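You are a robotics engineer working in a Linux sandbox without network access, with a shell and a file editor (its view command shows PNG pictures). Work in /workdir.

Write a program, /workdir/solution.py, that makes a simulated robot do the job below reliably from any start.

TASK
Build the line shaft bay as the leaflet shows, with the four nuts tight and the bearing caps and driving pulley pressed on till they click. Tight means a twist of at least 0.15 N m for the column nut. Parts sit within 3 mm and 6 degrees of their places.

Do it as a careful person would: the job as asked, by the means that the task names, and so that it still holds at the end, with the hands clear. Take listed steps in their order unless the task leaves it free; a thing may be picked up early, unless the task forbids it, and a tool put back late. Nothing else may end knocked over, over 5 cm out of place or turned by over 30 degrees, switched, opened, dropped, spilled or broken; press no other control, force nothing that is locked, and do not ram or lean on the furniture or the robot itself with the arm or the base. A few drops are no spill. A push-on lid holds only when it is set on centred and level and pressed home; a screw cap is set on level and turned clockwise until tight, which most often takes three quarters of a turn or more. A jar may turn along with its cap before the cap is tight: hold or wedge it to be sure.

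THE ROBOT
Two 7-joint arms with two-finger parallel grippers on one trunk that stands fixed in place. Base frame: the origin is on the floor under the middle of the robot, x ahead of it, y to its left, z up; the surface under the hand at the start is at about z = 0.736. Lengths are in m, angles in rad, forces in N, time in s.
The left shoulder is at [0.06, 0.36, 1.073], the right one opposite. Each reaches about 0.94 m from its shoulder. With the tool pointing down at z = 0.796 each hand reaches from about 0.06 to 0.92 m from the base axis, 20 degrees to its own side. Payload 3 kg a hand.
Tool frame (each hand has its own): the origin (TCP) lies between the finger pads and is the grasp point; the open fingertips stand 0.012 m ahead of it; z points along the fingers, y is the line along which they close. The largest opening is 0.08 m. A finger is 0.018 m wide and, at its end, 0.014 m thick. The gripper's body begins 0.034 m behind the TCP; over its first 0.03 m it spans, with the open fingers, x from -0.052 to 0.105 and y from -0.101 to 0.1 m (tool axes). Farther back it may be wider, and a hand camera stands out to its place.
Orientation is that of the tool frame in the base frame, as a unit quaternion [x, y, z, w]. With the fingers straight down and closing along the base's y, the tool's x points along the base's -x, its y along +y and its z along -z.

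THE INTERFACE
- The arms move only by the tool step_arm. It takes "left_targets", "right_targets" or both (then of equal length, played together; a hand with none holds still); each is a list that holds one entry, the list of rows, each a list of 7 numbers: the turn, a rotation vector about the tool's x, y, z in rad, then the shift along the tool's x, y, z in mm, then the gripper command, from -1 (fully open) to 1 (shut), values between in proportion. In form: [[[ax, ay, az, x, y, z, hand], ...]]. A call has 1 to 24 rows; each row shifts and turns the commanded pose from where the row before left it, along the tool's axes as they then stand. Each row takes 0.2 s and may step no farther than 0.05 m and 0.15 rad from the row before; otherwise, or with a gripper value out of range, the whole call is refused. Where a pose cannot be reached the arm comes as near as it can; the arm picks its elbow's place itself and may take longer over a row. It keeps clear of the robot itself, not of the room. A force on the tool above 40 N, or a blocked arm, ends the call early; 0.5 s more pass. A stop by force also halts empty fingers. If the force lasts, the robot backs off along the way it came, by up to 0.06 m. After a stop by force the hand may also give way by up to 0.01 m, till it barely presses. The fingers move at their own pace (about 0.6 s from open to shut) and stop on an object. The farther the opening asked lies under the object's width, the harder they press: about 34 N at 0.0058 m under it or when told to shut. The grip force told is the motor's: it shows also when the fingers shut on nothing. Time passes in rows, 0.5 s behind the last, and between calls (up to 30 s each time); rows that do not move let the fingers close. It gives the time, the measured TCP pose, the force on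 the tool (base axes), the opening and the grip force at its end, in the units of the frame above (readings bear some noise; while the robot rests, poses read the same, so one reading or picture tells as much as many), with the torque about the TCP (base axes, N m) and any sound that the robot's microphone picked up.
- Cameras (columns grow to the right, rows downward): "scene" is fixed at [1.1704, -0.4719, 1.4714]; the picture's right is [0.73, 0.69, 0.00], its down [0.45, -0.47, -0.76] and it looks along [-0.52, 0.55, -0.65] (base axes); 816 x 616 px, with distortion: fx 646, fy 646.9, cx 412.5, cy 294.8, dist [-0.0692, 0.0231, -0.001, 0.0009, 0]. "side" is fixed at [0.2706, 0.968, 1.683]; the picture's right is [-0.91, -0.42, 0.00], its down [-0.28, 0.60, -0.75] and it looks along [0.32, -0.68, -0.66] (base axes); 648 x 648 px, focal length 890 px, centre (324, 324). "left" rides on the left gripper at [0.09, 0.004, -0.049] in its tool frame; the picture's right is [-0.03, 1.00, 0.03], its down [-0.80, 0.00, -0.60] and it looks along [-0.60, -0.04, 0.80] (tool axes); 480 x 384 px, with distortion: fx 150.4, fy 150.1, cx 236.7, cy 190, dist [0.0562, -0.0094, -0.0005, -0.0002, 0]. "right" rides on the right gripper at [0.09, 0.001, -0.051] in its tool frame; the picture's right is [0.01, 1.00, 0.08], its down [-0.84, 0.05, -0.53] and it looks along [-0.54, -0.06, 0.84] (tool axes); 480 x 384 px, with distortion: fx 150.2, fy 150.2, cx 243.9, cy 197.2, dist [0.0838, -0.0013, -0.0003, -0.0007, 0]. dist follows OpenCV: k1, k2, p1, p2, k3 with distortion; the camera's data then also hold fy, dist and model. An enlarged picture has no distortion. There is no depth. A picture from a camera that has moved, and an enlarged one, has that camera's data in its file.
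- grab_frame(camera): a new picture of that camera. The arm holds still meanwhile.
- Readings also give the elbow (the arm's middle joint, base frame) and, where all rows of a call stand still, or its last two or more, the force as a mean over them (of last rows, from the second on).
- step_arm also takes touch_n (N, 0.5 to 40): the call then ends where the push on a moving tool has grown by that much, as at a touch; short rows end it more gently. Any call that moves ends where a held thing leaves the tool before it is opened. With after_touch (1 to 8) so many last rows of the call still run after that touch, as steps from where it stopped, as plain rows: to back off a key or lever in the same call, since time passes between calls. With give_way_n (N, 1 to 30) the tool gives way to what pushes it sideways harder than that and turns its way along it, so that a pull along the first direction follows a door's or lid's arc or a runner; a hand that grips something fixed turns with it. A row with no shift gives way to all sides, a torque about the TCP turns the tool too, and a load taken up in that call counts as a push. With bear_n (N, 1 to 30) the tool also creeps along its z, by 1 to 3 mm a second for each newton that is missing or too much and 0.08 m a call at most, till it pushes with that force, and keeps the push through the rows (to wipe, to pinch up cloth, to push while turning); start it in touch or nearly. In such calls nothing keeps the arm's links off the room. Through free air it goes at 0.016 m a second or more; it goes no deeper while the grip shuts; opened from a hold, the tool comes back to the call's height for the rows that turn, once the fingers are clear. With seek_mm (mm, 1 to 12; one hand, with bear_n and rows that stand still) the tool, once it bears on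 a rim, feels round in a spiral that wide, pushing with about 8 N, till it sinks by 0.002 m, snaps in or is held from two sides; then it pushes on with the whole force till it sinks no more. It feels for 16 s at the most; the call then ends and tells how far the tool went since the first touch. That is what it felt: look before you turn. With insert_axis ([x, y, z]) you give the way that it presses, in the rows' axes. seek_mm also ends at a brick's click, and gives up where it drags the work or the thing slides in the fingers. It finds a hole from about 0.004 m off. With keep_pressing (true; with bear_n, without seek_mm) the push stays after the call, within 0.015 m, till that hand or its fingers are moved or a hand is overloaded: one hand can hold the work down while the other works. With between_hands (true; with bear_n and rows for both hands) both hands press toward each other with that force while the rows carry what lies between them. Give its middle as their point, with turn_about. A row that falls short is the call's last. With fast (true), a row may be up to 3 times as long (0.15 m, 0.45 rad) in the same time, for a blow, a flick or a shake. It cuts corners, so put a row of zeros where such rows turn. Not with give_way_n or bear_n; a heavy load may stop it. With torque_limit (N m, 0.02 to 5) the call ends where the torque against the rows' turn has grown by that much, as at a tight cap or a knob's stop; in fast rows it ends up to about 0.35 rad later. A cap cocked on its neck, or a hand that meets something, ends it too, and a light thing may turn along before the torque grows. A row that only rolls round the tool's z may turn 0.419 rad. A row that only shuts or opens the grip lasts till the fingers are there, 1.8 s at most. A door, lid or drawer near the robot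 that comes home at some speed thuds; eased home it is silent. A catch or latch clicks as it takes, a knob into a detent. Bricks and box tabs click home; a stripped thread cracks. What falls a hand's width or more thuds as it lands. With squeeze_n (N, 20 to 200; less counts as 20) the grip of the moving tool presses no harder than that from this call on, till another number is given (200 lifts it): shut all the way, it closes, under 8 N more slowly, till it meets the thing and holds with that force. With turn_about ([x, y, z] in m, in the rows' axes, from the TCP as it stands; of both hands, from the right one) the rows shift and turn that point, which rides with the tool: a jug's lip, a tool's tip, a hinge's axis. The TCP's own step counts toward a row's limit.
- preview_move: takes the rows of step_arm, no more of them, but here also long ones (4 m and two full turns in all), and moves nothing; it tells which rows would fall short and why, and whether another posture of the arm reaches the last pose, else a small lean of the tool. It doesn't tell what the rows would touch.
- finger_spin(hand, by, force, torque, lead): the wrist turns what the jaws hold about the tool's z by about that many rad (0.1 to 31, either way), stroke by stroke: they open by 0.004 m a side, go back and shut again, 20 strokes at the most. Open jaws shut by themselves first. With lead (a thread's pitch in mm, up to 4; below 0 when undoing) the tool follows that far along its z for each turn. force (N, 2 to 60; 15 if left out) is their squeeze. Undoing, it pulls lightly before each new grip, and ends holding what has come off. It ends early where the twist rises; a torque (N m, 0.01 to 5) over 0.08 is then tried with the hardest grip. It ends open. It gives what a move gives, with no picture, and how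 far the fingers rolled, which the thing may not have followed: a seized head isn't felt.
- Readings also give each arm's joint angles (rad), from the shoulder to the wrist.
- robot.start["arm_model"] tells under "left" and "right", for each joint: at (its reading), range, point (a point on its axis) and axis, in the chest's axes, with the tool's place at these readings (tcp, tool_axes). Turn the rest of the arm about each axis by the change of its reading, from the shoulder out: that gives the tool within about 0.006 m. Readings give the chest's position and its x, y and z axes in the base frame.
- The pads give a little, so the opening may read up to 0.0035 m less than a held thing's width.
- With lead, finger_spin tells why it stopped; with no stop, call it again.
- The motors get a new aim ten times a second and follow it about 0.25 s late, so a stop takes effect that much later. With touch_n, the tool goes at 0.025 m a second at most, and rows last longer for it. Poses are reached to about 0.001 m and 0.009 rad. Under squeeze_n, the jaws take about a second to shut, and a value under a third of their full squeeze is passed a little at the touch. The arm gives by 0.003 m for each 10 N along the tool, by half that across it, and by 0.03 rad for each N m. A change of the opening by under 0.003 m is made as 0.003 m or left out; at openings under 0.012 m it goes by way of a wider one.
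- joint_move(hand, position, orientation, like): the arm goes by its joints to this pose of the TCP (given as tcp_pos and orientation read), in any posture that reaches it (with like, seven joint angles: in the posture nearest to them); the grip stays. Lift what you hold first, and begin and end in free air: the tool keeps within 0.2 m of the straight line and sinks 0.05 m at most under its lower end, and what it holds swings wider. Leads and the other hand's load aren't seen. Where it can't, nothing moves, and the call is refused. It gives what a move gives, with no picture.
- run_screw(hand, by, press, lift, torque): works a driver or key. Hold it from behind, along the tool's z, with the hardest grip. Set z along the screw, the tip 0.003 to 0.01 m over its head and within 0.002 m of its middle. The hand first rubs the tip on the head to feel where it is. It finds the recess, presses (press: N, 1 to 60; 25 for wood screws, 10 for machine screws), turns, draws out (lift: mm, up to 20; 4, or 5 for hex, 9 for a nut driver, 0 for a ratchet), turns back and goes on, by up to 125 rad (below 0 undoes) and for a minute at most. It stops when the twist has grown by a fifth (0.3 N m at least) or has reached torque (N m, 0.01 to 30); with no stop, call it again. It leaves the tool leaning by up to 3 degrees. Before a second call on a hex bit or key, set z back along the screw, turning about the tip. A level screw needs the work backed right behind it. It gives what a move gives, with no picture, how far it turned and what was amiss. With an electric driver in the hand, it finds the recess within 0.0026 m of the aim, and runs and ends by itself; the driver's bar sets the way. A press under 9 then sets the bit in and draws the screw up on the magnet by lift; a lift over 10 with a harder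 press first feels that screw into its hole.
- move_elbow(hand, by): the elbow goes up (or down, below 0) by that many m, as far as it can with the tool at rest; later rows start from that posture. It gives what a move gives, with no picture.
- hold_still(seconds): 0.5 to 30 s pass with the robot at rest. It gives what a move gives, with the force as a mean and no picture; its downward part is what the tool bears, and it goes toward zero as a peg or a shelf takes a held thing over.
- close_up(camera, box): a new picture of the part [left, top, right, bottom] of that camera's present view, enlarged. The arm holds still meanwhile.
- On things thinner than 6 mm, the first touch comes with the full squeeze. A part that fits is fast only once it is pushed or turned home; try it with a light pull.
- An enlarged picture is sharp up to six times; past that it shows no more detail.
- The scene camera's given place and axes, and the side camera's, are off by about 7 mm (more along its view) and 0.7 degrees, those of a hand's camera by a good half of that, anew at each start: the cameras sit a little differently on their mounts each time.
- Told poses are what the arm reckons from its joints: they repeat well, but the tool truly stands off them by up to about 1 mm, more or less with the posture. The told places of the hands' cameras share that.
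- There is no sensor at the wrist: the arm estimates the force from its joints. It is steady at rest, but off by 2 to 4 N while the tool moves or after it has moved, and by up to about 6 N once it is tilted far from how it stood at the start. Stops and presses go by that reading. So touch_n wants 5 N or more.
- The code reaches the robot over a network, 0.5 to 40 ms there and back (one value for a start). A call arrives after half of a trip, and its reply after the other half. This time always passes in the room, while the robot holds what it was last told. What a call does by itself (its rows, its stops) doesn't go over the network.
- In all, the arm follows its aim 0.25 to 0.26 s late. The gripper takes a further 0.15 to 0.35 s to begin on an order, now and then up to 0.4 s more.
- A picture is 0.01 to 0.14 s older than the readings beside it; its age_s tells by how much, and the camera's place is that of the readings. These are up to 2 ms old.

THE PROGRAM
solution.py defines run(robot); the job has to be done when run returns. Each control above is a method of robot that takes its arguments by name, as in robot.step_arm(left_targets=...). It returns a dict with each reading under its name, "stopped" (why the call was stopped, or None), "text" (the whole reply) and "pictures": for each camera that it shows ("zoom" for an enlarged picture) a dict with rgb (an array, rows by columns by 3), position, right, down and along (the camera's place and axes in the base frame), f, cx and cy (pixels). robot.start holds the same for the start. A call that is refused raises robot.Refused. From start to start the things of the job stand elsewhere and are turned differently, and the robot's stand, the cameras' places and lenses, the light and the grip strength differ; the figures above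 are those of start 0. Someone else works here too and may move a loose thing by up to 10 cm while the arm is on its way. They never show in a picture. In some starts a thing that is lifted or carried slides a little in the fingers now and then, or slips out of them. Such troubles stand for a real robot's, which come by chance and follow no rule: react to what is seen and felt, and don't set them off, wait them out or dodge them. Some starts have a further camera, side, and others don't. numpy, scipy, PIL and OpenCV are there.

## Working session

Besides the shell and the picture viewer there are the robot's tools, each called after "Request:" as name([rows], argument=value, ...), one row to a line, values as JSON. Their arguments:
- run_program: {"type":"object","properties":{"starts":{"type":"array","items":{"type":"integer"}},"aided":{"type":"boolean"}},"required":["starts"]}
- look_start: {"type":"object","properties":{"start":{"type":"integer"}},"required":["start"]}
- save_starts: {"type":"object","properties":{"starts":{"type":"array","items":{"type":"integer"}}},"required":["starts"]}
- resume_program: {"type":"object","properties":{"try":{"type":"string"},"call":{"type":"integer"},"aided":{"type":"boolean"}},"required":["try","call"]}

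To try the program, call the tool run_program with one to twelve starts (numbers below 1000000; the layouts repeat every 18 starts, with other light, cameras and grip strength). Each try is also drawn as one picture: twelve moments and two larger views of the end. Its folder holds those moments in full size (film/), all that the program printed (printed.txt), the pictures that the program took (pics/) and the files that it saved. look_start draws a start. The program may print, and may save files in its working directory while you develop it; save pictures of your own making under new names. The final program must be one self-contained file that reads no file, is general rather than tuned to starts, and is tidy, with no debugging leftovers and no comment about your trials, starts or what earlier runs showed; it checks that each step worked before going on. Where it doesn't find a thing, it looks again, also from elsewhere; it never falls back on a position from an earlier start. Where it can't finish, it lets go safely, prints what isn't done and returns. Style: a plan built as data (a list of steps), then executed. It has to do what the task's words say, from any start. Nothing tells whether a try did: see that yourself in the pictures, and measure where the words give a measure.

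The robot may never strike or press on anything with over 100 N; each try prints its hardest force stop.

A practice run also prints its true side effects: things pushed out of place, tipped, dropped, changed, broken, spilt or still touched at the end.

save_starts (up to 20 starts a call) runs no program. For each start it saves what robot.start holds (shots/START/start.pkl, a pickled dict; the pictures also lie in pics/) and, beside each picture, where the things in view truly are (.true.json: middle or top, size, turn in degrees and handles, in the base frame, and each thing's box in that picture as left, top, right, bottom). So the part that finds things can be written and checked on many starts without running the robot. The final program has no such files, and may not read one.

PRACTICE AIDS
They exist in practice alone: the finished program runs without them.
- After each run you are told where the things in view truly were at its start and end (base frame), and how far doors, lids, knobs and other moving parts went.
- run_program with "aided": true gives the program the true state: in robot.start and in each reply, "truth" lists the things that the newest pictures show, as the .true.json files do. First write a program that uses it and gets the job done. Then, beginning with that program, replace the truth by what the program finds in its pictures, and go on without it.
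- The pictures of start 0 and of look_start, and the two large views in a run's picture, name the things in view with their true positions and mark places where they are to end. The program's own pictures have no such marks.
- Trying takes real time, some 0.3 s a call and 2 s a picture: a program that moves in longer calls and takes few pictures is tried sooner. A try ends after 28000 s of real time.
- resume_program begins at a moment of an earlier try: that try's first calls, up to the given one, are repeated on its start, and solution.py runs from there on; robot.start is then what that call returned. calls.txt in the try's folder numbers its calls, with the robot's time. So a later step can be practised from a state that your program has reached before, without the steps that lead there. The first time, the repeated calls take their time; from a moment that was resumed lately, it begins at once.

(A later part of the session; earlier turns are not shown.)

```bash
cd /workdir && cat src/10_geometry.py src/20_shapes.py
```

```text
"""Build the line shaft bay as its leaflet shows.

The hand cameras are calibrated against the finger pads and the bay floor. Every part is then found by
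fitting a model of its edges to enlarged pictures: on the table, in the fingers and in its place.
PLAN, at the end of the file, lists the steps. Lengths are in mm and angles in degrees throughout.
"""
import copy
import itertools
from dataclasses import dataclass, field

import cv2
import numpy as np
from scipy.spatial import ConvexHull
from scipy.spatial.transform import Rotation


class Trouble(Exception):
    """A move or a step did not come out as it should."""


# ---------------------------------------------------------------- poses (4 x 4 matrices)

def frame(axes, origin):
    pose = np.eye(4)
    pose[:3, :3], pose[:3, 3] = axes, origin
    return pose


def shift(x=0.0, y=0.0, z=0.0):
    return frame(np.eye(3), (x, y, z))


def turn(x=0.0, y=0.0, z=0.0):
    return frame(cv2.Rodrigues(np.radians([x, y, z], dtype=float))[0], (0, 0, 0))


def nudge(six):
    """A shift (the first three numbers) and a turn (the last three) in one pose."""
    return shift(*six[:3]) @ turn(*six[3:6])


def level(x, y, z, yaw):
    return shift(x, y, z) @ turn(z=yaw)


def inverse(pose):
    return frame(pose[:3, :3].T, -pose[:3, :3].T @ pose[:3, 3])


def apply(pose, points):
    return np.asarray(points, float) @ pose[:3, :3].T + pose[:3, 3]


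def wrap(angle, period=360.0):
    return (angle + period / 2) % period - period / 2


def bearing_of(vector):
    return np.degrees(np.arctan2(vector[1], vector[0]))


def tilt_of(pose):
    return np.degrees(np.arccos(np.clip(pose[2, 2], -1, 1)))


def turn_between(a, b):
    """The rotation vector that turns pose a into pose b, in a's axes."""
    return Rotation.from_matrix(a[:3, :3].T @ b[:3, :3]).as_rotvec(degrees=True)


def distance(a, b):
    return np.linalg.norm(a[:3, 3] - b[:3, 3])


def angle_between(a, b):
    return np.linalg.norm(turn_between(a, b))


def blend(a, b, share):
    axes = a[:3, :3] @ turn(*turn_between(a, b) * share)[:3, :3]
    return frame(axes, a[:3, 3] + (b[:3, 3] - a[:3, 3]) * share)


DOWN = turn(y=180)


def hand_pose(point, yaw, lean=0.0):
    """The tool at a point. At yaw 0 its camera is on the robot's side; lean tips the fingers away from it."""
    return level(*point, yaw) @ DOWN @ turn(y=-lean)


def hand_yaw(pose):
    return wrap(bearing_of(pose[:3, 1]) - 90)


# ---------------------------------------------------------------- shapes

def box(x0, x1, y0, y1, z0, z1):
    return np.array(list(itertools.product((x0, x1), (y0, y1), (z0, z1))), float)


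def slab(width, length, z0, z1, x=0.0, y=0.0):
    return box(x - width / 2, x + width / 2, y - length / 2, y + length / 2, z0, z1)


def circle(diameter, at, axis=2, y=0.0):
    angles = np.arange(36) * np.pi / 18
    points = np.c_[np.cos(angles) * diameter / 2, np.sin(angles) * diameter / 2, np.full(36, float(at))]
    return np.roll(points, axis - 2, axis=1) + (0, y, 0)


def turned(*profile, axis=2, y=0.0):
    """A convex body of revolution, from pairs of a diameter and a place along the axis."""
    return np.vstack([circle(diameter, at, axis, y) for diameter, at in profile])


def rod(diameter, start, end, axis=2, y=0.0):
    return turned((diameter, start), (diameter, end), axis=axis, y=y)


def rectangle(width, length, z, x=0.0, y=0.0):
    return slab(width, length, z, z, x, y)[[0, 4, 6, 2]]


class Shape:
    """A union of convex solids, with marks (a closed line and the normal of its face) drawn on them."""

    def __init__(self, solids, marks=(), step=1.5, creases=True):
        self.solids, self.planes, lines, skin = solids, [], [], []
        for corners in solids:
            hull = ConvexHull(corners)
            self.planes.append(np.unique(hull.equations.round(5), axis=0))
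            for i, others in enumerate(hull.neighbors):
                for j in others[others > i]:
                    n1, n2 = hull.equations[i, :3], hull.equations[j, :3]
                    if n1 @ n2 < 0.9999:
                        a, b = corners[np.intersect1d(hull.simplices[i], hull.simplices[j])]
                        lines.append((a, b, n1, n2, creases and n1 @ n2 < 0.8))
                skin.append(self._cover(*corners[hull.simplices[i]], 2 * step))
        for outline, normal in marks:
            lines += [(a, b, normal, normal, True) for a, b in zip(outline, np.roll(outline, 1, axis=0))]
        samples = []
        for a, b, n1, n2, crease in lines:
            length = np.linalg.norm(b - a)
            count = max(1, int(length / step))
            samples += [np.r_[a + (b - a) * (k + 0.5) / count, (b - a) / length, n1, n2, crease, min(1, length / step)]
                        for k in range(count)]
        self.samples = np.array(samples)
        points = np.vstack(skin or [self.samples[:, :3]])
        self.cloud = points[np.unique((points / (2 * step)).round(), axis=0, return_index=True)[1]]
        self.low, self.high = points.min(0), points.max(0)
        self.corners = box(*np.c_[self.low, self.high].ravel())
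        self.middle = (self.low + self.high) / 2

    @staticmethod
    def _cover(a, b, c, step):
        count = int(max(np.linalg.norm(b - a), np.linalg.norm(c - a), np.linalg.norm(c - b)) / step) + 1
        u, v = np.mgrid[:count + 1, :count + 1].reshape(2, -1)
        keep = u + v <= count
        return a + np.outer(u[keep] / count, b - a) + np.outer(v[keep] / count, c - a)

    def hides(self, points, eye, margin=-0.15):
        """For each point, whether this shape stands between it and the eye."""
        hidden = np.zeros(len(points), bool)
        for planes in self.planes:
            outside = points @ planes[:, :3].T + planes[:, 3] - margin
            rate = (eye - points) @ planes[:, :3].T + 1e-9
            cross = -outside / rate
            enter = np.where(rate < 0, cross, 0).max(1)
            leave = np.where(rate > 0, cross, 1).min(1)
            hidden |= np.maximum(enter, 0) < np.minimum(leave, 1)
        return hidden

    def edges(self, eye):
        """Points, directions and weights of the edges that an eye sees."""
        s = self.samples
        first = ((eye - s[:, :3]) * s[:, 6:9]).sum(1) > 0
        second = ((eye - s[:, :3]) * s[:, 9:12]).sum(1) > 0
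        s = s[(first != second) | (first & (s[:, 12] > 0))]
        s = s[~self.hides(s[:, :3], eye)]
        return s[:, :3], s[:, 3:6], s[:, 13]


UP = np.array([0.0, 0.0, 1.0])
ALONG = np.array([1.0, 0.0, 0.0])
SIDES = (-1, 1)

# Places in the bay floor's frame: x runs along the shaft towards the pulley, y away from the robot.
FRAME_X, STUD_Y = 75.0, 55.0
DECK_Z, CAPITAL_Z, GIRDER_TOP_Z, SHAFT_Z, CHEEK_Z = 20.0, 124.6, 141.0, 157.6, 163.5
SHAFT_X, PULLEY_X = 12.7, 96.0
SHAFT_SEAT = shift(SHAFT_X, 0, SHAFT_Z)
SOCKETS = [(x * FRAME_X, y * STUD_Y) for y in (1, -1) for x in SIDES]


def socket_walls(x, y):
    wall = np.array([(u, v, z) for u in (-17.6, 17.6)
                     for v, z in ((14.4, 20), (17.6, 20), (14.4, 29.2), (17.6, 29.2), (16.6, 30.5))])
    return [apply(level(x, y, 0, yaw), wall) for yaw in (0, 90, 180, 270)]


WALLS = [wall for socket in SOCKETS for wall in socket_walls(*socket)]
FLOOR = Shape([slab(249.4, 175.4, 0, 19.2)], step=3)
DECK = Shape(WALLS, [(rectangle(239.2, 167.8, 19.5), UP)], step=2, creases=False)
COLUMN = Shape([slab(27.9, 27.9, 0, 13.6), turned((24, 13), (24, 16.6), (16, 20.5)), turned((16.9, 15), (14.8, 101)),
                turned((14, 90), (22, 99.9)), slab(23.7, 23.7, 99.8, 104.1), turned((5.8, 103), (5.8, 132), (3.6, 133.6))])
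GIRDER = Shape([slab(23.7, 145.8, 0, 16), slab(23.5, 38.8, 16, 22.6)],
               [(circle(7.9, 16, y=side * STUD_Y), UP) for side in SIDES], step=2)
NUT = Shape([rod(23.9, 4.2, 15.6)], [(circle(6.8, 15.6), UP)])
BEARING = Shape([slab(16, 32, 0, 10.5)]
                + [np.vstack([box(-8, 8, side * 5.5, side * 16, 10.5, 19.5), box(-8, 8, side * 7.3, side * 16, 21, 21.8)])
                   for side in SIDES]
                + [turned((4, 21.8), (4, 27.8), (2, 29.3), y=side * 11.2) for side in SIDES], step=1.2)
CAP = Shape([slab(15.8, 32.9, 0, 11.7), turned((11, 15.8), (11, 21.8), (8, 23.3), (3, 24))],
            [(circle(5.1, 11.7, y=side * 11.2), UP) for side in SIDES], step=1.2)
SHAFT = Shape([turned((8, -105), (9.9, -103.9), (9.9, 103.9), (8, 105), axis=0)]
              + [rod(17.8, x, x + 4, axis=0) for x in (-77.7, 48.3, 82.7)]
              + [rod(*size, axis=0) for size in ((41.7, -60.3, -49.1), (34, -49.1, -38.1), (25.8, -38.1, -27.6),
                                                 (31.9, 5.5, 33.1))], step=2)
PULLEY = Shape([rod(51.9, -8.7, 8.7, axis=0)],
               [(circle(diameter, side * 8.7, axis=0), side * ALONG) for diameter in (46.1, 19.3) for side in SIDES],
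               step=2)
CRADLE = Shape([box(-105, 78, -24, 24, -32.5, -26.5)] + [slab(16, 34, -26.5, 4, x) for x in (-88, 65)], step=3)
RACK = Shape([slab(36, 58, -30, -18)], step=3)
BUILT_BAY = Shape([slab(184, 156, 20, 165), box(-97, 122, -22, 22, 145, 190)], step=4)
LEAFLET_LEAN = turn(x=60)
LEAFLET = Shape([apply(LEAFLET_LEAN, box(-205, 205, 0, 299, -2, 0))],
                [(apply(LEAFLET_LEAN, rectangle(95, 69, 0, 100.5, 45.5)), LEAFLET_LEAN[:3, 2])], step=5)


def gripper_boxes(gap):
    """The hand as boxes (x0, x1, y0, y1, z0, z1) in the tool frame: pads, fingers, body, camera, wrist."""
    half = gap / 2
    return np.array([(-9, 9, half, half + 14, -6, 12), (-9, 9, -half - 14, -half, -6, 12),
                     (-11, 11, half + 5, half + 27, -34, -8), (-11, 11, -half - 27, -half - 5, -34, -8),
                     (-33, 33, -101, 101, -105, -34), (-52, -33, -20, 20, -90, -45),
                     (33, 110, -20, 20, -85, -35), (-60, 60, -60, 60, -280, -105)], float)


def pad_shape(gap):
    """The edges of the finger pads that the hand's own camera sees sharply."""
    lines = np.array([((8.7, 2, 10.3), (8.7, 6.5, 10.3)), ((-8.7, 1.5, -5), (-8.7, 6.5, -5)),
                      ((8.7, 9.43, -4.5), (8.7, 9.43, 9.5)), ((7.7, 8.04, -5.3), (-7.7, 8.04, -5.3))])
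    return Shape([], [((line + (0, gap / 2, 0)) * (1, side, 1), ALONG) for line in lines for side in SIDES], step=1)
```

```bash
cd /workdir && cat src/30_vision.py src/35_chart.py
```

```text
# ---------------------------------------------------------------- pictures and edge fitting

class View:
    """An enlarged picture of a hand camera, with where the hand stood for it."""

    def __init__(self, picture, arm):
        self.arm, self.tool, self.gap = arm, arm.pose, arm.gap
        self.held = [(arm.held.shape, arm.pose @ arm.grasp)] if arm.held else []
        self.told = camera_pose(picture)
        self.focal, self.centre = picture["f"], np.array([picture["cx"], picture["cy"]])
        self.rgb = cv2.GaussianBlur(picture["rgb"].astype(np.float32), (0, 0), 0.8)
        self.size = np.array(self.rgb.shape[1::-1])

    @property
    def pose(self):
        return self.told @ nudge(self.arm.camera_error)

    def project(self, points):
        """Pixels of points that are given in the camera's frame."""
        return points[..., :2] / np.maximum(points[..., 2:], 1) * self.focal + self.centre

    def pixels(self, points):
        return self.project(apply(inverse(self.pose), points))

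    def inside(self, pixels, border=3):
        return ((pixels > border) & (pixels < self.size - 1 - border)).all(-1)

    def on_plane(self, pixels, z):
        pose = self.pose
        rays = np.c_[(pixels - self.centre) / self.focal, np.ones(len(pixels))] @ pose[:3, :3].T
        return pose[:3, 3] + rays * ((z - pose[2, 3]) / np.minimum(rays[:, 2:], -0.05))

    def behind_hand(self, points, margin=0.3):
        """For points in the base frame, whether the fingers or the hand's body hide them."""
        to_tool = inverse(self.tool)
        start, eye = apply(to_tool, points)[:, None], apply(to_tool, self.pose[:3, 3])
        boxes = gripper_boxes(self.gap)[:5]
        rate = eye - start + 1e-9
        a, b = (boxes[:, 0::2] - margin - start) / rate, (boxes[:, 1::2] + margin - start) / rate
        return (np.maximum(np.minimum(a, b).max(2), 0) < np.minimum(np.maximum(a, b).min(2), 1)).any(1)

    def channel(self, shape):
        """The picture in which a shape's edges show best."""
        if shape is not DECK:
            return self.rgb
        rgb = self.rgb / self.arm.white * self.arm.white.mean()
        return np.clip((rgb[..., :1] - rgb[..., 2:]) / (rgb.sum(2, keepdims=True) + 30) * 600, 30, 150).repeat(3, 2)

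    def edges(self, shape, pose, others=(), of_hand=False):
        """The edge points of a shape (in its own frame) that show here, with pixels, normals and weights."""
        eye = self.pose[:3, 3]
        points, directions, weights = shape.edges(apply(inverse(pose), eye))
        world = apply(pose, points)
        keep = self.inside(self.pixels(world))
        if not of_hand:
            keep &= ~self.behind_hand(world)
        for other, other_pose in [*others, *(held for held in self.held if held[0] is not shape)]:
            to_other = inverse(other_pose)
            keep[keep] = ~other.hides(apply(to_other, world[keep]), apply(to_other, eye))
        pixels = self.pixels(world[keep])
        along = self.pixels(apply(pose, points[keep] + 0.1 * directions[keep])) - pixels
        normals = along[:, ::-1] * (1, -1) / (np.linalg.norm(along, axis=1, keepdims=True) + 1e-9)
        return points[keep], pixels, normals, weights[keep]


def camera_pose(picture):
    axes = Rotation.from_matrix(np.array([picture["right"], picture["down"], picture["along"]]).T).as_matrix()
    return frame(axes, np.array(picture["position"]) * 1000)


def sample(image, pixels):
    pixels = pixels.astype(np.float32)
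    return cv2.remap(image, pixels[..., 0], pixels[..., 1], cv2.INTER_LINEAR, borderMode=cv2.BORDER_REPLICATE)


def nearest_edges(image, pixels, normals, reach):
    """How far along each normal the likeliest edge lies, and how clear it is (0 to 1)."""
    steps = np.arange(-int(reach) - 2, int(reach) + 3)
    across = pixels[:, None] + normals[:, None] * steps[:, None]
    along = normals[:, None, ::-1] * (1, -1)
    profile = sum(sample(image, across + along * k) for k in range(-2, 3)) / 5
    slope = np.linalg.norm(profile[:, 2:] - profile[:, :-2], axis=2) / 2
    inner = slope[:, 1:-1]
    peaks = (inner >= slope[:, :-2]) & (inner > slope[:, 2:]) & (inner > 1.2)
    best = (peaks * inner / (inner + 6) * np.exp(-(steps[2:-2] / reach) ** 2)).argmax(1)
    rows = np.arange(len(best))
    a, b, c = (slope[rows, best + k] for k in range(3))
    offsets = steps[2:-2][best] + np.clip((a - c) / (2 * np.minimum(a - 2 * b + c, -1e-6)), -0.5, 0.5)
    return offsets, peaks[rows, best] * b * b / (b * b + 9)


@dataclass
class Sight:
    """One shape in one view; place(x) gives the camera's pose and the shape's for the unknowns x."""
    view: View
    shape: Shape
    place: object
    others: list = ()
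    of_hand: bool = False


def adjust(sights, spread, reaches):
    """Fit unknowns (zero, give or take spread) so that the model edges meet those of the pictures.

    Returns the unknowns, the share of the edges that were met, and the length of edge in view.
    """
    spread = np.asarray(spread, float)
    free = np.flatnonzero(spread)
    x, met, length = np.zeros(len(spread)), 0.0, 0.0
    images = [sight.view.channel(sight.shape) for sight in sights]
    for reach in reaches:
        slopes, offsets, clearness, weights, tolerances = [], [], [], [], []
        for sight, image in zip(sights, images):
            view = sight.view
            camera, pose = sight.place(x)
            points, pixels, normals, weight = view.edges(sight.shape, view.pose @ inverse(camera) @ pose,
                                                         sight.others, sight.of_hand)
            if len(points) < 4:
                continue
            scale = view.focal / np.median(apply(inverse(camera) @ pose, points)[:, 2])
            offset, clear = nearest_edges(image, pixels, normals, np.clip(reach * scale, 2, 40))
            columns = []
            for k in free:
                camera, pose = sight.place(x + 0.01 * (np.arange(len(x)) == k))
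                columns.append(((view.project(apply(inverse(camera) @ pose, points)) - pixels) * normals).sum(1) / 0.01)
            slopes.append(np.array(columns).T)
            offsets.append(offset)
            clearness.append(clear)
            weights.append(weight)
            tolerances.append(np.full((len(points), 2), (max(0.5, reach * scale / 4), max(1.0, 0.3 * scale))))
        if not slopes:
            return x, 0.0, 0.0
        slope, offset, clear, weight, tolerance = map(np.concatenate, (slopes, offsets, clearness, weights, tolerances))
        prior, step = 1 / spread[free] ** 2, np.zeros(len(free))
        for _ in range(6):
            trust = 0.1 * weight * clear / tolerance[:, 0] ** 2 / (1 + ((offset - slope @ step) / tolerance[:, 0]) ** 2)
            step = np.linalg.solve((slope.T * trust) @ slope + np.diag(prior), (slope.T * trust) @ offset - prior * x[free])
        x[free] += step
        length = weight.sum()
        met = (weight * clear * (np.abs(offset - slope @ step) < tolerance[:, 1])).sum() / length
    return x, met, length


FINE = (1.5, 1.0, 0.7, 0.5, 0.5)
WIDE = (5, 4, 3, 2) + FINE


def fit(shape, pose, views, spread, others=(), reaches=FINE, axes=None):
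    """Refine a shape's pose by shifts and turns in the frame `axes`; returns it with the share of edges met."""
    axes = shift(*pose[:3, 3]) if axes is None else axes
    local = inverse(axes) @ pose

    def placer(camera):
        return lambda x: (camera, axes @ nudge(x) @ local)

    x, met, length = adjust([Sight(view, shape, placer(view.pose), others) for view in views], spread, reaches)
    return axes @ nudge(x) @ local, met * min(1, length / 25)


def edge_maps(image, blur):
    """How clear an edge there is at each pixel, for each of eight directions."""
    image = cv2.GaussianBlur(image, (0, 0), max(0.5, 0.25 * blur))
    dx, dy = cv2.Sobel(image, -1, 1, 0, scale=1 / 8), cv2.Sobel(image, -1, 0, 1, scale=1 / 8)
    maps = []
    for angle in np.arange(8) * np.pi / 8:
        slope = np.linalg.norm(dx * np.cos(angle) + dy * np.sin(angle), axis=2)
        slope = np.maximum(slope - 0.7 * np.linalg.norm(dy * np.cos(angle) - dx * np.sin(angle), axis=2), 0)
        maps.append(cv2.GaussianBlur(slope / (slope + 4), (0, 0), max(0.5, 0.4 * blur)))
    return np.pad(np.array(maps), ((0, 0), (1, 1), (1, 1)))


def search(shape, poses, views, span, step=1.0, others=(), plane=np.eye(3)[:2], keep=3, of_hand=False):
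    """Try the poses, each shifted up to span along the plane's two directions; returns the best few."""
    anchor = apply(poses[0], shape.middle)
    maps = [edge_maps(view.channel(shape), step * view.focal / np.linalg.norm(anchor - view.pose[:3, 3]))
            for view in views]
    ticks = np.arange(-span, span + step / 2, step)
    shifts = np.array(list(itertools.product(ticks, ticks))) @ plane
    found = []
    for pose in poses:
        scores, total = np.zeros(len(shifts)), 1.0
        for view, clearness in zip(views, maps):
            points, _, normals, weights = view.edges(shape, pose, others, of_hand)
            thin = slice(None, None, 1 + len(points) // 160)
            bins = (np.arctan2(normals[thin, 1], normals[thin, 0]) * 8 / np.pi).round().astype(int) % 8
            to_camera = inverse(view.pose)
            pixels = view.project(apply(to_camera @ pose, points[thin]) + (shifts @ to_camera[:3, :3].T)[:, None])
            pixels = np.clip(pixels.round().astype(int) + 1, 0, view.size + 1)
            scores += clearness[bins, pixels[..., 1], pixels[..., 0]] @ weights[thin]
            total += weights[thin].sum()
        found.append((scores.max() / total, shift(*shifts[scores.argmax()]) @ pose))
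    return [pose for _, pose in sorted(found, key=lambda entry: -entry[0])[:keep]]


def best_fit(shape, poses, views, span, spread, others=(), step=1.0, **options):
    """Search round the poses in the last view, refine the best finds in all views and return the best."""
    finds = search(shape, poses, views[-1:], span, step, others, **options)
    reaches = (2 * step, 1.5 * step) + FINE
    return max((fit(shape, pose, views, spread, others, reaches) for pose in finds), key=lambda found: found[1])


def calibrate(arm, pad_views, floor_views=(), floor=np.eye(4), reaches=FINE):
    """Correct where the camera sits on the hand; returns the floor's pose and the share of edges met."""
    error = arm.camera_error.copy()

    def placer(view, place):
        return lambda x: (view.told @ nudge(error + x[:6]), place(view, x))

    sights = [Sight(view, pad_shape(view.gap), placer(view, lambda view, x: view.tool), of_hand=True)
              for view in pad_views]
    sights += [Sight(view, DECK, placer(view, lambda view, x: floor @ nudge(x[6:]))) for view in floor_views]
    x, met, _ = adjust(sights, (2, 2, 3, 0.5, 0.5, 0.5, 8, 8, 8, 0, 0, 2), reaches)
    arm.camera_error = error + x[:6]
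    return floor @ nudge(x[6:]), met


def calibrate_on_pads(arm, views):
    """A first place for the camera, from two pictures of the open pads and two of the half-shut ones."""
    view, trials = views[0], []
    eye = view.pose[:3, 3]
    ray = (view.tool[:3, 3] - eye) / np.linalg.norm(view.tool[:3, 3] - eye)
    across = np.array([view.tool[:3, 1], np.cross(ray, view.tool[:3, 1])])
    depths = [shift(*ray * depth) @ view.tool for depth in np.arange(-18, 19, 1.5)]
    for pose in search(pad_shape(view.gap), depths, views[:2], 12, 0.6, plane=across, of_hand=True):
        arm.camera_error = np.r_[view.told[:3, :3].T @ (view.tool - pose)[:3, 3], 0, 0, 0]
        trials.append((calibrate(arm, views)[1], arm.camera_error))
    met, arm.camera_error = max(trials, key=lambda trial: trial[0])
    return met


# ---------------------------------------------------------------- colours and the chart of the table

CELL = 4.0
CELLS = np.stack(np.meshgrid(np.arange(340, 1160, CELL), np.arange(-820, 820, CELL), indexing="ij"), -1)


def table_white(view, table):
    """The colour of the table's cloth in this view."""
    points = np.array([(x, y, table) for x in range(580, 900, 10) for y in range(-500, 500, 10)], float)
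    pixels = view.pixels(points)
    colours = sample(view.rgb, pixels[view.inside(pixels) & ~view.behind_hand(points, 3)][None])[0]
    return np.median(colours[colours.min(1) >= np.percentile(colours.min(1), 65)], axis=0)


def colour_masks(view):
    """Which pixels have which of the kit's colours, judged against the table's white."""
    rgb = view.rgb / view.arm.white
    value = rgb.max(2)
    pale = (value - rgb.min(2)) < 0.2 * value
    bright = np.percentile(value[pale], 80) if pale.mean() > 0.05 else 1.0
    hue, saturation, value = cv2.split(cv2.cvtColor((rgb / bright).astype(np.float32), cv2.COLOR_RGB2HSV))
    return {"green": (hue > 75) & (hue < 175) & (saturation > 0.2),
            "blue": (hue > 180) & (hue < 250) & (saturation > 0.25),
            "warm": ((hue < 70) | (hue > 330)) & (saturation > 0.2),
            "black": (value < 0.45) & (saturation < 0.4),
            "any": (saturation > 0.17) | (value < 0.45)}


def grown(cells, margin):
    """A mask of cells, widened by a margin (or narrowed, if that is below zero)."""
    if margin < 0:
        return ~grown(~cells, -margin)
    return cv2.distanceTransform((~cells).astype(np.uint8), cv2.DIST_L2, 5) * CELL <= margin


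def covered(clouds):
    """The cells under the convex outlines of the clouds."""
    cells = np.zeros(CELLS.shape[:2], np.uint8)
    for cloud in clouds:
        indices = ((cloud[:, 1::-1] - CELLS[0, 0, ::-1]) / CELL).round().astype(np.int32)
        cv2.fillConvexPoly(cells, cv2.convexHull(indices), 1)
    return cells > 0


def silhouettes(view, things):
    """The pixels that the things cover."""
    mask = np.zeros(view.rgb.shape[:2], np.uint8)
    for thing in things:
        for solid in thing.shape.solids:
            pixels = np.clip(view.pixels(apply(thing.pose, solid)), -5000, 5000)
            cv2.fillConvexPoly(mask, cv2.convexHull(pixels.round().astype(np.int32)), 1)
    return cv2.dilate(mask, np.ones((5, 5), np.uint8)) > 0


def chart(view, mask, heights):
    """The cells of the table over which the view shows the mask at all of these heights."""
    found = np.ones(CELLS.shape[:2], bool)
    for z in heights:
        points = np.dstack([CELLS, np.full(CELLS.shape[:2], z)])
        pixels = view.pixels(points)
        found &= view.inside(pixels) & (sample(mask.astype(np.float32), pixels) > 0.5)
        found[found] = ~view.behind_hand(points[found], 3)
    return found


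def patches(cells, shortest, longest):
    """The middles of the connected groups of cells whose length lies in a range, the largest first."""
    count, labels = cv2.connectedComponents(cells.astype(np.uint8))
    groups = sorted((CELLS[labels == label].astype(np.float32) for label in range(1, count)), key=len, reverse=True)
    outlines = [cv2.minAreaRect(group) for group in groups if len(group) > 4]
    return [np.array(centre) for centre, sides, _ in outlines if shortest <= max(sides) + CELL <= longest]
```

```bash
cd /workdir && cat src/40_arm.py
```

```text
# ---------------------------------------------------------------- the arms

OPEN, SHUT = 80.0, 0.0
ARM_LENGTH, WRIST_OFFSET, HAND_LENGTH = 719.4, 88.0, 207.0


class Arm:
    """One arm with its gripper and its camera."""

    def __init__(self, rig, side):
        self.rig, self.side = rig, side
        self.sign = 1 if side == "left" else -1
        start = rig.robot.start
        self.shoulder = 1000 * (np.array(start["chest position"]) + start["arm_model"][side]["point"][0])
        self.posture = self.reading("joint angles")
        self.lens = start["pictures"][side]
        self.mount = inverse(self.pose) @ camera_pose(self.lens)
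        self.camera_error = np.zeros(6)
        self.white = np.ones(3, np.float32)
        self.opening = OPEN
        self.settled, self.busy = True, False
        self.held, self.width = None, 0.0
        self.grasp = None       # the held part's pose in the tool frame
        self.errand = ()        # where it was taken and where it is to go

    # readings

    def reading(self, name):
        return self.rig.readings[f"{self.side}_{name}"]

    @property
    def pose(self):
        return frame(Rotation.from_quat(self.reading("orientation")).as_matrix(), 1000 * np.array(self.reading("tcp_pos")))

    @property
    def gap(self):
        return 1000 * self.reading("finger_gap")

    @property
    def force(self):
        return np.array(self.reading("contact_force"))

    @property
    def twist(self):
        return self.reading("moment")[2]

    @property
    def grips_part(self):
        return abs(self.gap - self.width + 1) < 3

    @property
    def contorted(self):
        """Whether the upper arm has rolled far, which takes the shoulder towards its stop."""
        return abs(self.reading("joint angles")[2]) > 1

    # reach

    def wrist(self, pose):
        flange = pose[:3, 3] - HAND_LENGTH * pose[:3, 2]
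        inward = self.shoulder - flange
        inward -= pose[:3, 2] * (inward @ pose[:3, 2])
        return flange + WRIST_OFFSET * inward / np.linalg.norm(inward)

    def slack(self, pose):
        """How much farther the arm could stretch at this pose."""
        return ARM_LENGTH - np.linalg.norm(self.wrist(pose) - self.shoulder)

    def outward(self, point):
        return bearing_of(np.asarray(point)[:3] - self.shoulder)

    def roll(self, pose):
        """The last joint's angle, about; it runs from -209 to 119 degrees."""
        return wrap(self.sign * (hand_yaw(pose) - self.outward(self.wrist(pose))) + 45) - 45

    def reaches(self, pose, slack=10):
        return self.slack(pose) >= slack and -200 < self.roll(pose) < 108 and self.sign * pose[1, 3] > -260

    def drawn_in(self, pose, slack=4):
        """The pose, brought towards the shoulder as far as is needed to reach it."""
        for _ in range(6):
            lack = slack - self.slack(pose)
            if lack < 0.05:
                break
            pose = turn(z=self.outward(pose[:3, 3])) @ shift(-lack) @ turn(z=-self.outward(pose[:3, 3])) @ pose
        return pose

    # moves

    def rows(self, poses, step):
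        """Rows that lead from where the tool is through the poses; None gives a row that stands still."""
        rows, here, grip = [], self.pose, 1 - self.opening / 40
        for pose in poses:
            if pose is None:
                rows.append([0, 0, 0, 0, 0, 0, grip])
                continue
            only_rolls = np.allclose(here[:, 2:], pose[:, 2:], atol=1e-7)
            count = int(np.ceil(max(distance(here, pose) / step, angle_between(here, pose) / (23 if only_rolls else 8), 0.01)))
            stops = [blend(here, pose, k / count) for k in range(count + 1)]
            for a, b in zip(stops, stops[1:]):
                rows.append([*np.radians(turn_between(a, b)), *apply(inverse(a), b[:3, 3]), grip])
            here = pose
        return [[round(float(value), 6) for value in row] for row in rows]

    def move(self, *poses, step=40.0, opening=None, **options):
        """Set the fingers, if asked, and go straight through the poses; returns why the arm stopped early, or None."""
        if opening is not None:
            self.opening, poses = float(np.clip(opening, SHUT, OPEN)), (None, *poses)
        rows = self.rows(poses, step)
        self.settled = False
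        for first in range(0, len(rows), 24):
            stopped = self.rig.call("step_arm", **{f"{self.side}_targets": [rows[first:first + 24]]}, **options)["stopped"]
            if self.held and not self.grips_part:
                raise Trouble(f"the {self.held.kind.name} slipped out of the fingers")
            if stopped:
                break
        return stopped

    def glide(self, *poses, **options):
        """A move in which nothing is to be touched."""
        stopped = self.move(*poses, **options)
        if stopped:
            raise Trouble(f"the {self.side} arm was stopped: {stopped}")

    def bear_down(self, force, **options):
        """Press straight down with a force, however the hand leans."""
        self.move(None, None, None, bear_n=force, insert_axis=[float(value) for value in -self.pose[2, :3]], **options)

    def sweep(self, start, goal):
        """Poses from start to goal that turn the wrist the way round that its range allows."""
        yaw = hand_yaw(start)
        swing = (self.sign * (self.roll(goal) - self.roll(start))
                 + wrap(self.outward(self.wrist(goal)) - self.outward(self.wrist(start))))
        first, last = (frame(turn(z=-angle)[:3, :3] @ pose[:3, :3], pose[:3, 3])
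                       for pose, angle in ((start, yaw), (goal, yaw + swing)))
        count = int(max(distance(start, goal) / 36, (abs(swing) + angle_between(first, last)) / 7.5)) + 1
        poses = [blend(first, last, k / count) for k in range(count + 1)]
        return [self.drawn_in(frame(turn(z=yaw + swing * k / count)[:3, :3] @ pose[:3, :3], pose[:3, 3]))
                for k, pose in enumerate(poses)]

    def arrive(self, pose):
        """Go to a pose nearby and take out most of what the joints' friction leaves over."""
        self.glide(pose, step=15)
        for _ in range(2):
            if np.linalg.norm((self.pose - pose)[:3, 3] * (1, 1, 0.5)) > 0.8:
                self.glide(blend(self.pose, pose, 0.7))

    def straighten(self):
        self.rig.call("joint_move", hand=self.side, position=list(self.reading("tcp_pos")),
                      orientation=list(self.reading("orientation")), like=list(self.posture))

    def settle(self):
        if not self.settled:
            self.rig.call("hold_still", seconds=0.5)
            self.settled = True

    # pictures

    def camera_at(self, pose):
        return pose @ self.mount @ nudge(self.camera_error)

    def raw_pixels(self, points, pose):
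        lens = self.lens
        local = apply(inverse(self.camera_at(pose)), points)
        local[:, 2] = np.maximum(local[:, 2], 0.4 * np.linalg.norm(local[:, :2], axis=1))
        matrix = np.array([[lens["f"], 0, lens["cx"]], [0, lens.get("fy", lens["f"]), lens["cy"]], [0, 0, 1]], float)
        bend = np.array(lens.get("dist", np.zeros(5)), float)
        return cv2.projectPoints(local[:, None], np.zeros(3), np.zeros(3), matrix, bend)[0][:, 0]

    def look(self, points=None):
        """An enlarged picture that just holds the points, or the whole view."""
        self.settle()
        size = np.array(self.lens["rgb"].shape[1::-1])
        low, high = np.zeros(2), size
        if points is not None:
            pixels = np.clip(self.raw_pixels(points, self.pose), 0, size)
            half = size / 2 * np.clip((1.1 * np.ptp(pixels, axis=0) / size).max(), 1 / 6, 1)
            centre = np.clip((pixels.min(0) + pixels.max(0)) / 2, half, size - half)
            low, high = centre - half, centre + half
        reply = self.rig.call("close_up", camera=self.side, box=[int(round(value)) for value in (*low, *high)])
        return View(reply["pictures"]["zoom"], self)


class Rig:
    """The robot, its latest readings and the sounds heard so far."""

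    def __init__(self, robot):
        self.robot, self.readings, self.sounds = robot, dict(robot.start), []
        self.arms = [Arm(self, "left"), Arm(self, "right")]

    def call(self, control, **arguments):
        try:
            reply = getattr(self.robot, control)(**arguments)
        except self.robot.Refused as refusal:
            raise Trouble(f"{control} was refused: {refusal}") from refusal
        self.readings.update(reply)
        if reply.get("heard"):
            self.sounds.append(str(reply["heard"]))
        return reply

    def close_in(self, step):
        """Shift the left hand by a short step and, at the same time, the right one against it."""
        targets = {}
        for arm in self.arms:
            arm.settled = False
            targets[f"{arm.side}_targets"] = [arm.rows([shift(*arm.sign * step) @ arm.pose], 40)]
        self.call("step_arm", **targets)

    @property
    def clicked(self):
        return any("snap" in sound or "click" in sound for sound in self.sounds)
```

```bash
cd /workdir && cat src/50_bench.py
```

```text
# ---------------------------------------------------------------- the parts and the bench they lie on

@dataclass
class Grip:
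    """The tool's pose in a part's frame, the width that it grips there, and how much it is to be avoided."""
    pose: np.ndarray
    width: float
    cost: float


def grip_pose(tips, yaw, lean, x=0.0):
    """The tool with the lowest edge of its fingertips at a height."""
    return hand_pose((x, 0, tips + 12 * np.cos(np.radians(lean)) + 9 * np.sin(np.radians(abs(lean)))), yaw, lean)


def grips(width, tips, yaws, leans, rolls=(0,), x=0.0, back=0.0, cost=0.0):
    return [Grip(turn(x=roll) @ grip_pose(tips, yaw, lean, x) @ shift(z=-back), width, cost + max(0, -lean) / 2)
            for yaw, lean, roll in itertools.product(yaws, leans, rolls)]


def side_grips(width, x, z, leans=(30, 45, 60), yaws=(0,)):
    """Grips on a part that lies with its x up; those that lean less than 90 degrees can stand it up again."""
    return [Grip(turn(z=yaw) @ hand_pose((x, 0, z), 90 + side * 90, side * lean), width, 80)
            for yaw, lean, side in itertools.product(yaws, leans, SIDES)]


def on_side(shape, height, droop=0.0):
    return shift(z=height) @ turn(y=-90 - droop) @ shift(*-shape.middle),


@dataclass(eq=False)
class Kind:
    name: str
    count: int
    shape: Shape
    period: float                   # the turn about the vertical after which it looks the same; 0 if it is round
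    colour: str
    grips: list
    depth: float                    # how far it goes into its seat
    on: tuple                       # the shapes that it sits on
    joints: tuple = ((0, 0, 5),)    # where it meets them
    push: float = 12.0              # the force, in N, that seats it
    rest: float = 0.0               # the height of its origin over the table
    holder: Shape = None            # what it lies in at first
    rolls: tuple = (0,)             # turns about its x that leave it the same
    fallen: tuple = ()              # how it lies on the table if it has tipped over

    @property
    def symmetries(self):
        return [turn(z=yaw) @ turn(x=roll) for yaw in np.arange(0, 360, self.period or 15) for roll in self.rolls]


AROUND, SQUARE, LENGTHWISE, CROSSWISE = range(0, 360, 15), (0, 90, 180, 270), (0, 180), (90, 270)
NOTCH = 7.5     # the turn from one pose of a stroke to the next
LEANS, ROLLS = (0, 10, -10, 20, -20, 30, -30), range(-50, 51, 10)
SLANTS = range(30, 151, 15)
KINDS = {kind.name: kind for kind in (
    Kind("column", 4, COLUMN, 90, "green",
         grips(24, 91.5, SQUARE, LEANS + (-40,)) + grips(6, 104, AROUND, LEANS + (40, -40, 50, -50, -60), back=6, cost=30)
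         + side_grips(24, 5, 103, SLANTS) + side_grips(16, 5, 55, SLANTS[1:-1], (0, -15, 15)) + side_grips(28, 3, 6, SLANTS[3:]),
         depth=10.5, on=(DECK,), fallen=on_side(COLUMN, 12.7, 1.4)),
    Kind("pulley", 1, PULLEY, 180, "blue", grips(52, -7, LENGTHWISE, LEANS, LEANS[:3]),
         depth=18, on=(SHAFT,), joints=((0, 0, 0),), rest=30, holder=RACK, rolls=ROLLS),
    Kind("nut", 4, NUT, 0, "warm", grips(24, 2.5, AROUND, LEANS + (-40,)) + side_grips(24, 4.5, 16.5),
         depth=7, on=(COLUMN, GIRDER), joints=((0, 0, 0),), fallen=on_side(NUT, 12)),
    Kind("bearing", 2, BEARING, 180, "warm",
         grips(32, 10.5, LENGTHWISE, LEANS) + grips(16, 10.5, CROSSWISE, LEANS, cost=15) + side_grips(32, 8.5, 16.5),
         depth=7, on=(GIRDER,), push=20, fallen=on_side(BEARING, 8)),
    Kind("cap", 2, CAP, 180, "warm",
         grips(33, 2, LENGTHWISE, LEANS) + grips(16, 4.5, CROSSWISE, LEANS, cost=25) + side_grips(33, 8.5, 16.5),
         depth=6.5, on=(BEARING,), fallen=on_side(CAP, 8)),
    Kind("girder", 2, GIRDER, 180, "black", grips(24, 2.5, CROSSWISE, LEANS),
         depth=30, on=(COLUMN,), joints=((0, -STUD_Y, 10), (0, STUD_Y, 10))),
    Kind("shaft", 1, SHAFT, 360, "any", grips(10, -10, LENGTHWISE, LEANS[:3], LEANS, x=-11),
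         depth=20, on=(BEARING,), joints=((-FRAME_X - SHAFT_X, 0, 0), (FRAME_X - SHAFT_X, 0, 0)),
         rest=32.5, holder=CRADLE, rolls=ROLLS))}

# A colour, the heights over the table at which its parts show it, and how long their patches can be.
PATCHES = (("green", (10, 50, 90), 8, 70), ("blue", (38,), 16, 90), ("black", (10,), 110, 200),
           ("any", (16,), 150, 280), ("warm", (10,), 12, 70))
FALLEN_PATCHES = (("green", (13,), 85, 170),)


@dataclass(eq=False)
class Thing:
    shape: Shape
    pose: np.ndarray
    kind: Kind = None
    seat: np.ndarray = None     # its place in the floor's frame, once it sits there

    @property
    def cloud(self):
        return apply(self.pose, self.shape.cloud)

    @property
    def middle(self):
        return apply(self.pose, self.shape.middle)

    @property
    def fallen(self):
        return tilt_of(self.pose) > 60

    @property
    def period(self):
        return 360 if self.fallen else self.kind.period

    def turnings(self, within, step):
        """Its pose, turned about the vertical by angles between which its corners move by step."""
        radius = np.linalg.norm((self.surround(0) - self.middle)[:, :2], axis=1).max()
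        within = min(within, self.period / 2)
        count = int(within / np.degrees(step / radius) + 0.7)
        return [level(*self.middle, yaw) @ shift(*-self.middle) @ self.pose for yaw in np.linspace(-within, within, 2 * count + 1)]

    def surround(self, margin):
        """The corners of a box round it."""
        return apply(self.pose, box(*np.c_[self.shape.low - margin, self.shape.high + margin].ravel()))


def gap_to(boxes, pose, cloud):
    """For each box in the frame of pose, how far the nearest point of the cloud is from it."""
    local = apply(inverse(pose), cloud)
    local = local[((local > boxes[:, 0::2].min(0) - 30) & (local < boxes[:, 1::2].max(0) + 30)).all(1)][:, None]
    outside = np.maximum(np.maximum(boxes[:, 0::2] - local, local - boxes[:, 1::2]), 0)
    return np.sqrt((outside ** 2).sum(2).min(0, initial=900))


def room_round(shape, pose, cloud):
    return gap_to(np.c_[shape.low, shape.high].reshape(1, 6), pose, cloud)[0]


@dataclass
class Transfer:
    """One way to bring a part from where it is to a goal."""
    cost: float
    part: Thing
    arm: Arm
    grip: Grip
    goal: np.ndarray
    opening: float = OPEN


class Bench:
    """What is known of the table and of the things on it, and what the hands can do among them."""

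    def __init__(self, arms):
        self.arms, self.table = arms, 740.0
        self.parts, self.fixtures = [], []
        self.floor = np.eye(4)
        self.top = np.zeros(CELLS.shape[:2], bool)      # the cells that are known to be on the table

    def things(self, *without):
        """All that stands on the table."""
        held = [arm.held for arm in self.arms]
        things = [Thing(FLOOR, self.floor), Thing(DECK, self.floor, seat=np.eye(4))] + self.fixtures + self.parts
        return [thing for thing in things if thing not in without and thing not in held]

    def cloud(self, *without):
        return np.vstack([thing.cloud for thing in self.things(*without)])

    def missing(self):
        return [kind for kind in KINDS.values() if sum(part.kind is kind for part in self.parts) < kind.count]

    def loose(self, kind):
        return [part for part in self.parts if part.kind is kind and part.seat is None]

    def seated(self, kind, seat):
        """The part that sits at this seat, or None."""
        return next((part for part in self.parts
                     if part.kind is kind and part.seat is not None and distance(part.seat, seat) < 20), None)

    def place_floor(self, floor):
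        self.floor = floor
        for part in self.parts:
            if part.seat is not None:
                part.pose = floor @ part.seat

    def hand_clear(self, pose, opening, cloud, fingers=1.0, body=7.0):
        """Whether the hand at this pose keeps its distance from the cloud and the table."""
        boxes = gripper_boxes(opening)
        lowest = pose[2, 3] + np.minimum(boxes[:, 0::2] * pose[2, :3], boxes[:, 1::2] * pose[2, :3]).sum(1)
        room = np.minimum(gap_to(boxes, pose, cloud), lowest - self.table)
        return room[:4].min() >= fingers and room[4:].min() >= body

    def way_in(self, pose, opening, cloud):
        """Whether the open hand can come straight down to this pose."""
        return all(self.hand_clear(shift(z=up) @ pose, opening, cloud) for up in (0, 15, 35, 60, 100, 150))

    @staticmethod
    def strain(arm, pose):
        """How awkward a pose is for an arm."""
        return max(0, 30 - arm.slack(pose)) + 0.04 * abs(arm.roll(pose) + 20) + tilt_of(pose @ DOWN) / 2

    def transfer(self, part, start, goals, arms):
        """The best way to take the part from start to one of the goals, or None."""
        ways = []
        for arm, grip in itertools.product(arms, part.kind.grips):
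            if arm.reaches(start @ grip.pose, 6):
                cost = grip.cost + self.strain(arm, start @ grip.pose)
                ways += [Transfer(cost + self.strain(arm, goal @ grip.pose), part, arm, grip, goal)
                         for goal in goals if arm.reaches(goal @ grip.pose, 6)]
        cloud, openings = self.cloud(part), {}
        for way in sorted(ways, key=lambda way: way.cost):
            grip = way.grip
            if id(grip) not in openings:
                openings[id(grip)] = next((grip.width + play for play in (22, 14, 7)
                                           if self.way_in(start @ grip.pose, grip.width + play, cloud)), None)
            if openings[id(grip)] and self.way_in(way.goal @ grip.pose, grip.width + 7, cloud):
                way.opening = openings[id(grip)]
                return way
        return None

    def spots(self, part, lie=np.eye(4)):
        """Free places for a part, with room for the fingers; the nearest to both shoulders come first."""
        taken = covered(thing.cloud for thing in self.things(part))
        free = grown(self.top, -8) & ~grown(taken, 6)
        farther = np.max([np.linalg.norm(CELLS - arm.shoulder[:2], axis=2) for arm in self.arms], axis=0)
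        costs = np.where(grown(taken, 34), np.inf, farther + 20 * grown(taken, 44))
        spots = []
        for yaw in np.arange(0, Thing(part.shape, lie, part.kind).period or 1, 15):
            footprint = covered([apply(level(*CELLS[20, 20], 0, yaw) @ lie, part.shape.corners)])[:41, :41]
            left = np.where(cv2.erode(free.astype(np.uint8), footprint.astype(np.uint8)), costs, np.inf)
            for _ in range(4):
                point = CELLS.reshape(-1, 2)[left.argmin()]
                spots.append((left.min(), level(*point, self.table, yaw) @ lie))
                left[np.linalg.norm(CELLS - point, axis=2) < 35] = np.inf
        return [spot for cost, spot in sorted(spots, key=lambda entry: entry[0]) if cost < np.inf]

    def stand_up(self, part, start, spot):
        """The best way to take the part from start and stand it on a spot, or None."""
        return self.transfer(part, start, [spot @ same for same in part.kind.symmetries], self.arms)

    def draw_near(self, part):
        """A transfer that lays a fallen part where a hand can stand it up, or None."""
        for spot in self.spots(part, *part.kind.fallen):
            way = self.transfer(part, part.pose, [spot], self.arms)
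            if way and self.stand_up(part, spot, spot @ inverse(*part.kind.fallen)):
                return way
        return None

    def choose(self, kind, seat, arms):
        """The best next transfer towards filling a seat, and whether it ends there and not at a spot on the way."""
        goals = [self.floor @ seat @ symmetry for symmetry in kind.symmetries]
        parts = [part for part in self.loose(kind) if distance(part.pose, goals[0]) < 30] or self.loose(kind)
        ways = [self.transfer(part, part.pose, goals, arms) for part in parts]
        choices = [(way.cost, way, True) for way in ways if way]
        for part in parts if not kind.holder else ():
            for tried, spot in enumerate(self.spots(part)):
                if any(cost < 45 + 10 * tried for cost, _, _ in choices):
                    break
                second = self.transfer(part, spot, goals, arms)
                first = second and self.stand_up(part, part.pose, spot)
                if first:
                    choices.append((30 + first.cost + second.cost, first, False))
        if not choices:
            ways = [self.draw_near(part) for part in parts if part.fallen]
            choices = [(way.cost, way, False) for way in ways if way]
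        if not choices:
            raise Trouble(f"no hand can bring a {kind.name} to its place")
        return min(choices, key=lambda choice: choice[0])[1:]

    def can_take(self, part, pose):
        return self.transfer(part, pose, [pose], self.arms) is not None

    def rescue(self):
        """A transfer that moves aside a small part which the frames would shut in, or what is in its way; or None."""
        later = copy.copy(self)
        later.parts = [part for part in self.parts if part.shape not in (COLUMN, GIRDER)]
        later.fixtures = self.fixtures + [Thing(BUILT_BAY, self.floor)]
        for stranded in (part for part in later.parts if not later.can_take(part, part.pose)):
            for part in sorted(self.parts, key=lambda part: distance(part.pose, stranded.pose)):
                in_the_way = part.shape is COLUMN and distance(part.pose, stranded.pose) < 150
                if (part is stranded or in_the_way) and not part.kind.holder and self.can_take(part, part.pose):
                    for spot in self.spots(part):
                        way = self.stand_up(part, part.pose, spot)
                        if way and later.can_take(part, spot):
                            return way
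        return None

    def best_pose(self, poses, opening, arms, touched):
        """Which of the arms and which of the poses are best for touching a thing."""
        cloud = self.cloud(touched)
        choices = [(self.strain(arm, pose), arm, pose) for arm in arms for pose in poses if arm.reaches(pose, 6)]
        for _, arm, pose in sorted(choices, key=lambda choice: choice[0]):
            if self.way_in(pose, opening, cloud):
                return arm, pose
        raise Trouble(f"no hand can get at the {touched.kind.name}")

    def stroke(self, nut, seat, opening):
        """The arm and the poses, round the nut's seat, of the longest clockwise stroke that a hand can make."""
        cloud, strokes = self.cloud(nut), []
        for arm, lean in itertools.product(self.arms, (0, 10, -20, -30, -40)):
            rolls = np.arange(-196, 108, NOTCH)[::-arm.sign]
            poses = [grip_pose(6, arm.outward(seat[:3, 3]) + arm.sign * roll, lean) for roll in rolls]
            for free, run in itertools.groupby(poses, lambda pose: arm.reaches(seat @ pose, 9)
                                               and self.hand_clear(seat @ pose, opening, cloud)):
                run = list(run)
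                if free and len(run) > 5:
                    slack = min(arm.slack(seat @ pose) for pose in run)
                    strokes.append((NOTCH * len(run) / (3 if lean else 1) - abs(lean) / 3 + min(slack, 100) / 10, arm, run))
        if not strokes:
            raise Trouble("no hand can get round the nut")
        return max(strokes, key=lambda stroke: stroke[0])[1:]

    def route(self, arm, goal):
        """The legs of the lowest way up, across and down that passes everything with room to spare."""
        cloud, start = self.cloud(), arm.pose
        lowest = max(start[2, 3], goal[2, 3], 0 if arm.held else self.table + 170)
        for height in lowest + np.arange(0, 300, 15):
            across = arm.sweep(*(shift(z=height - pose[2, 3]) @ pose for pose in (start, goal)))
            if all(self.hand_clear(pose, arm.gap, cloud, 12, 15)
                   and (not arm.held or room_round(arm.held.shape, pose @ arm.grasp, cloud) >= 12) for pose in across):
                return [across[:1], across[1:], [arm.drawn_in(goal)]]
        raise Trouble("no free way for the hand")
```

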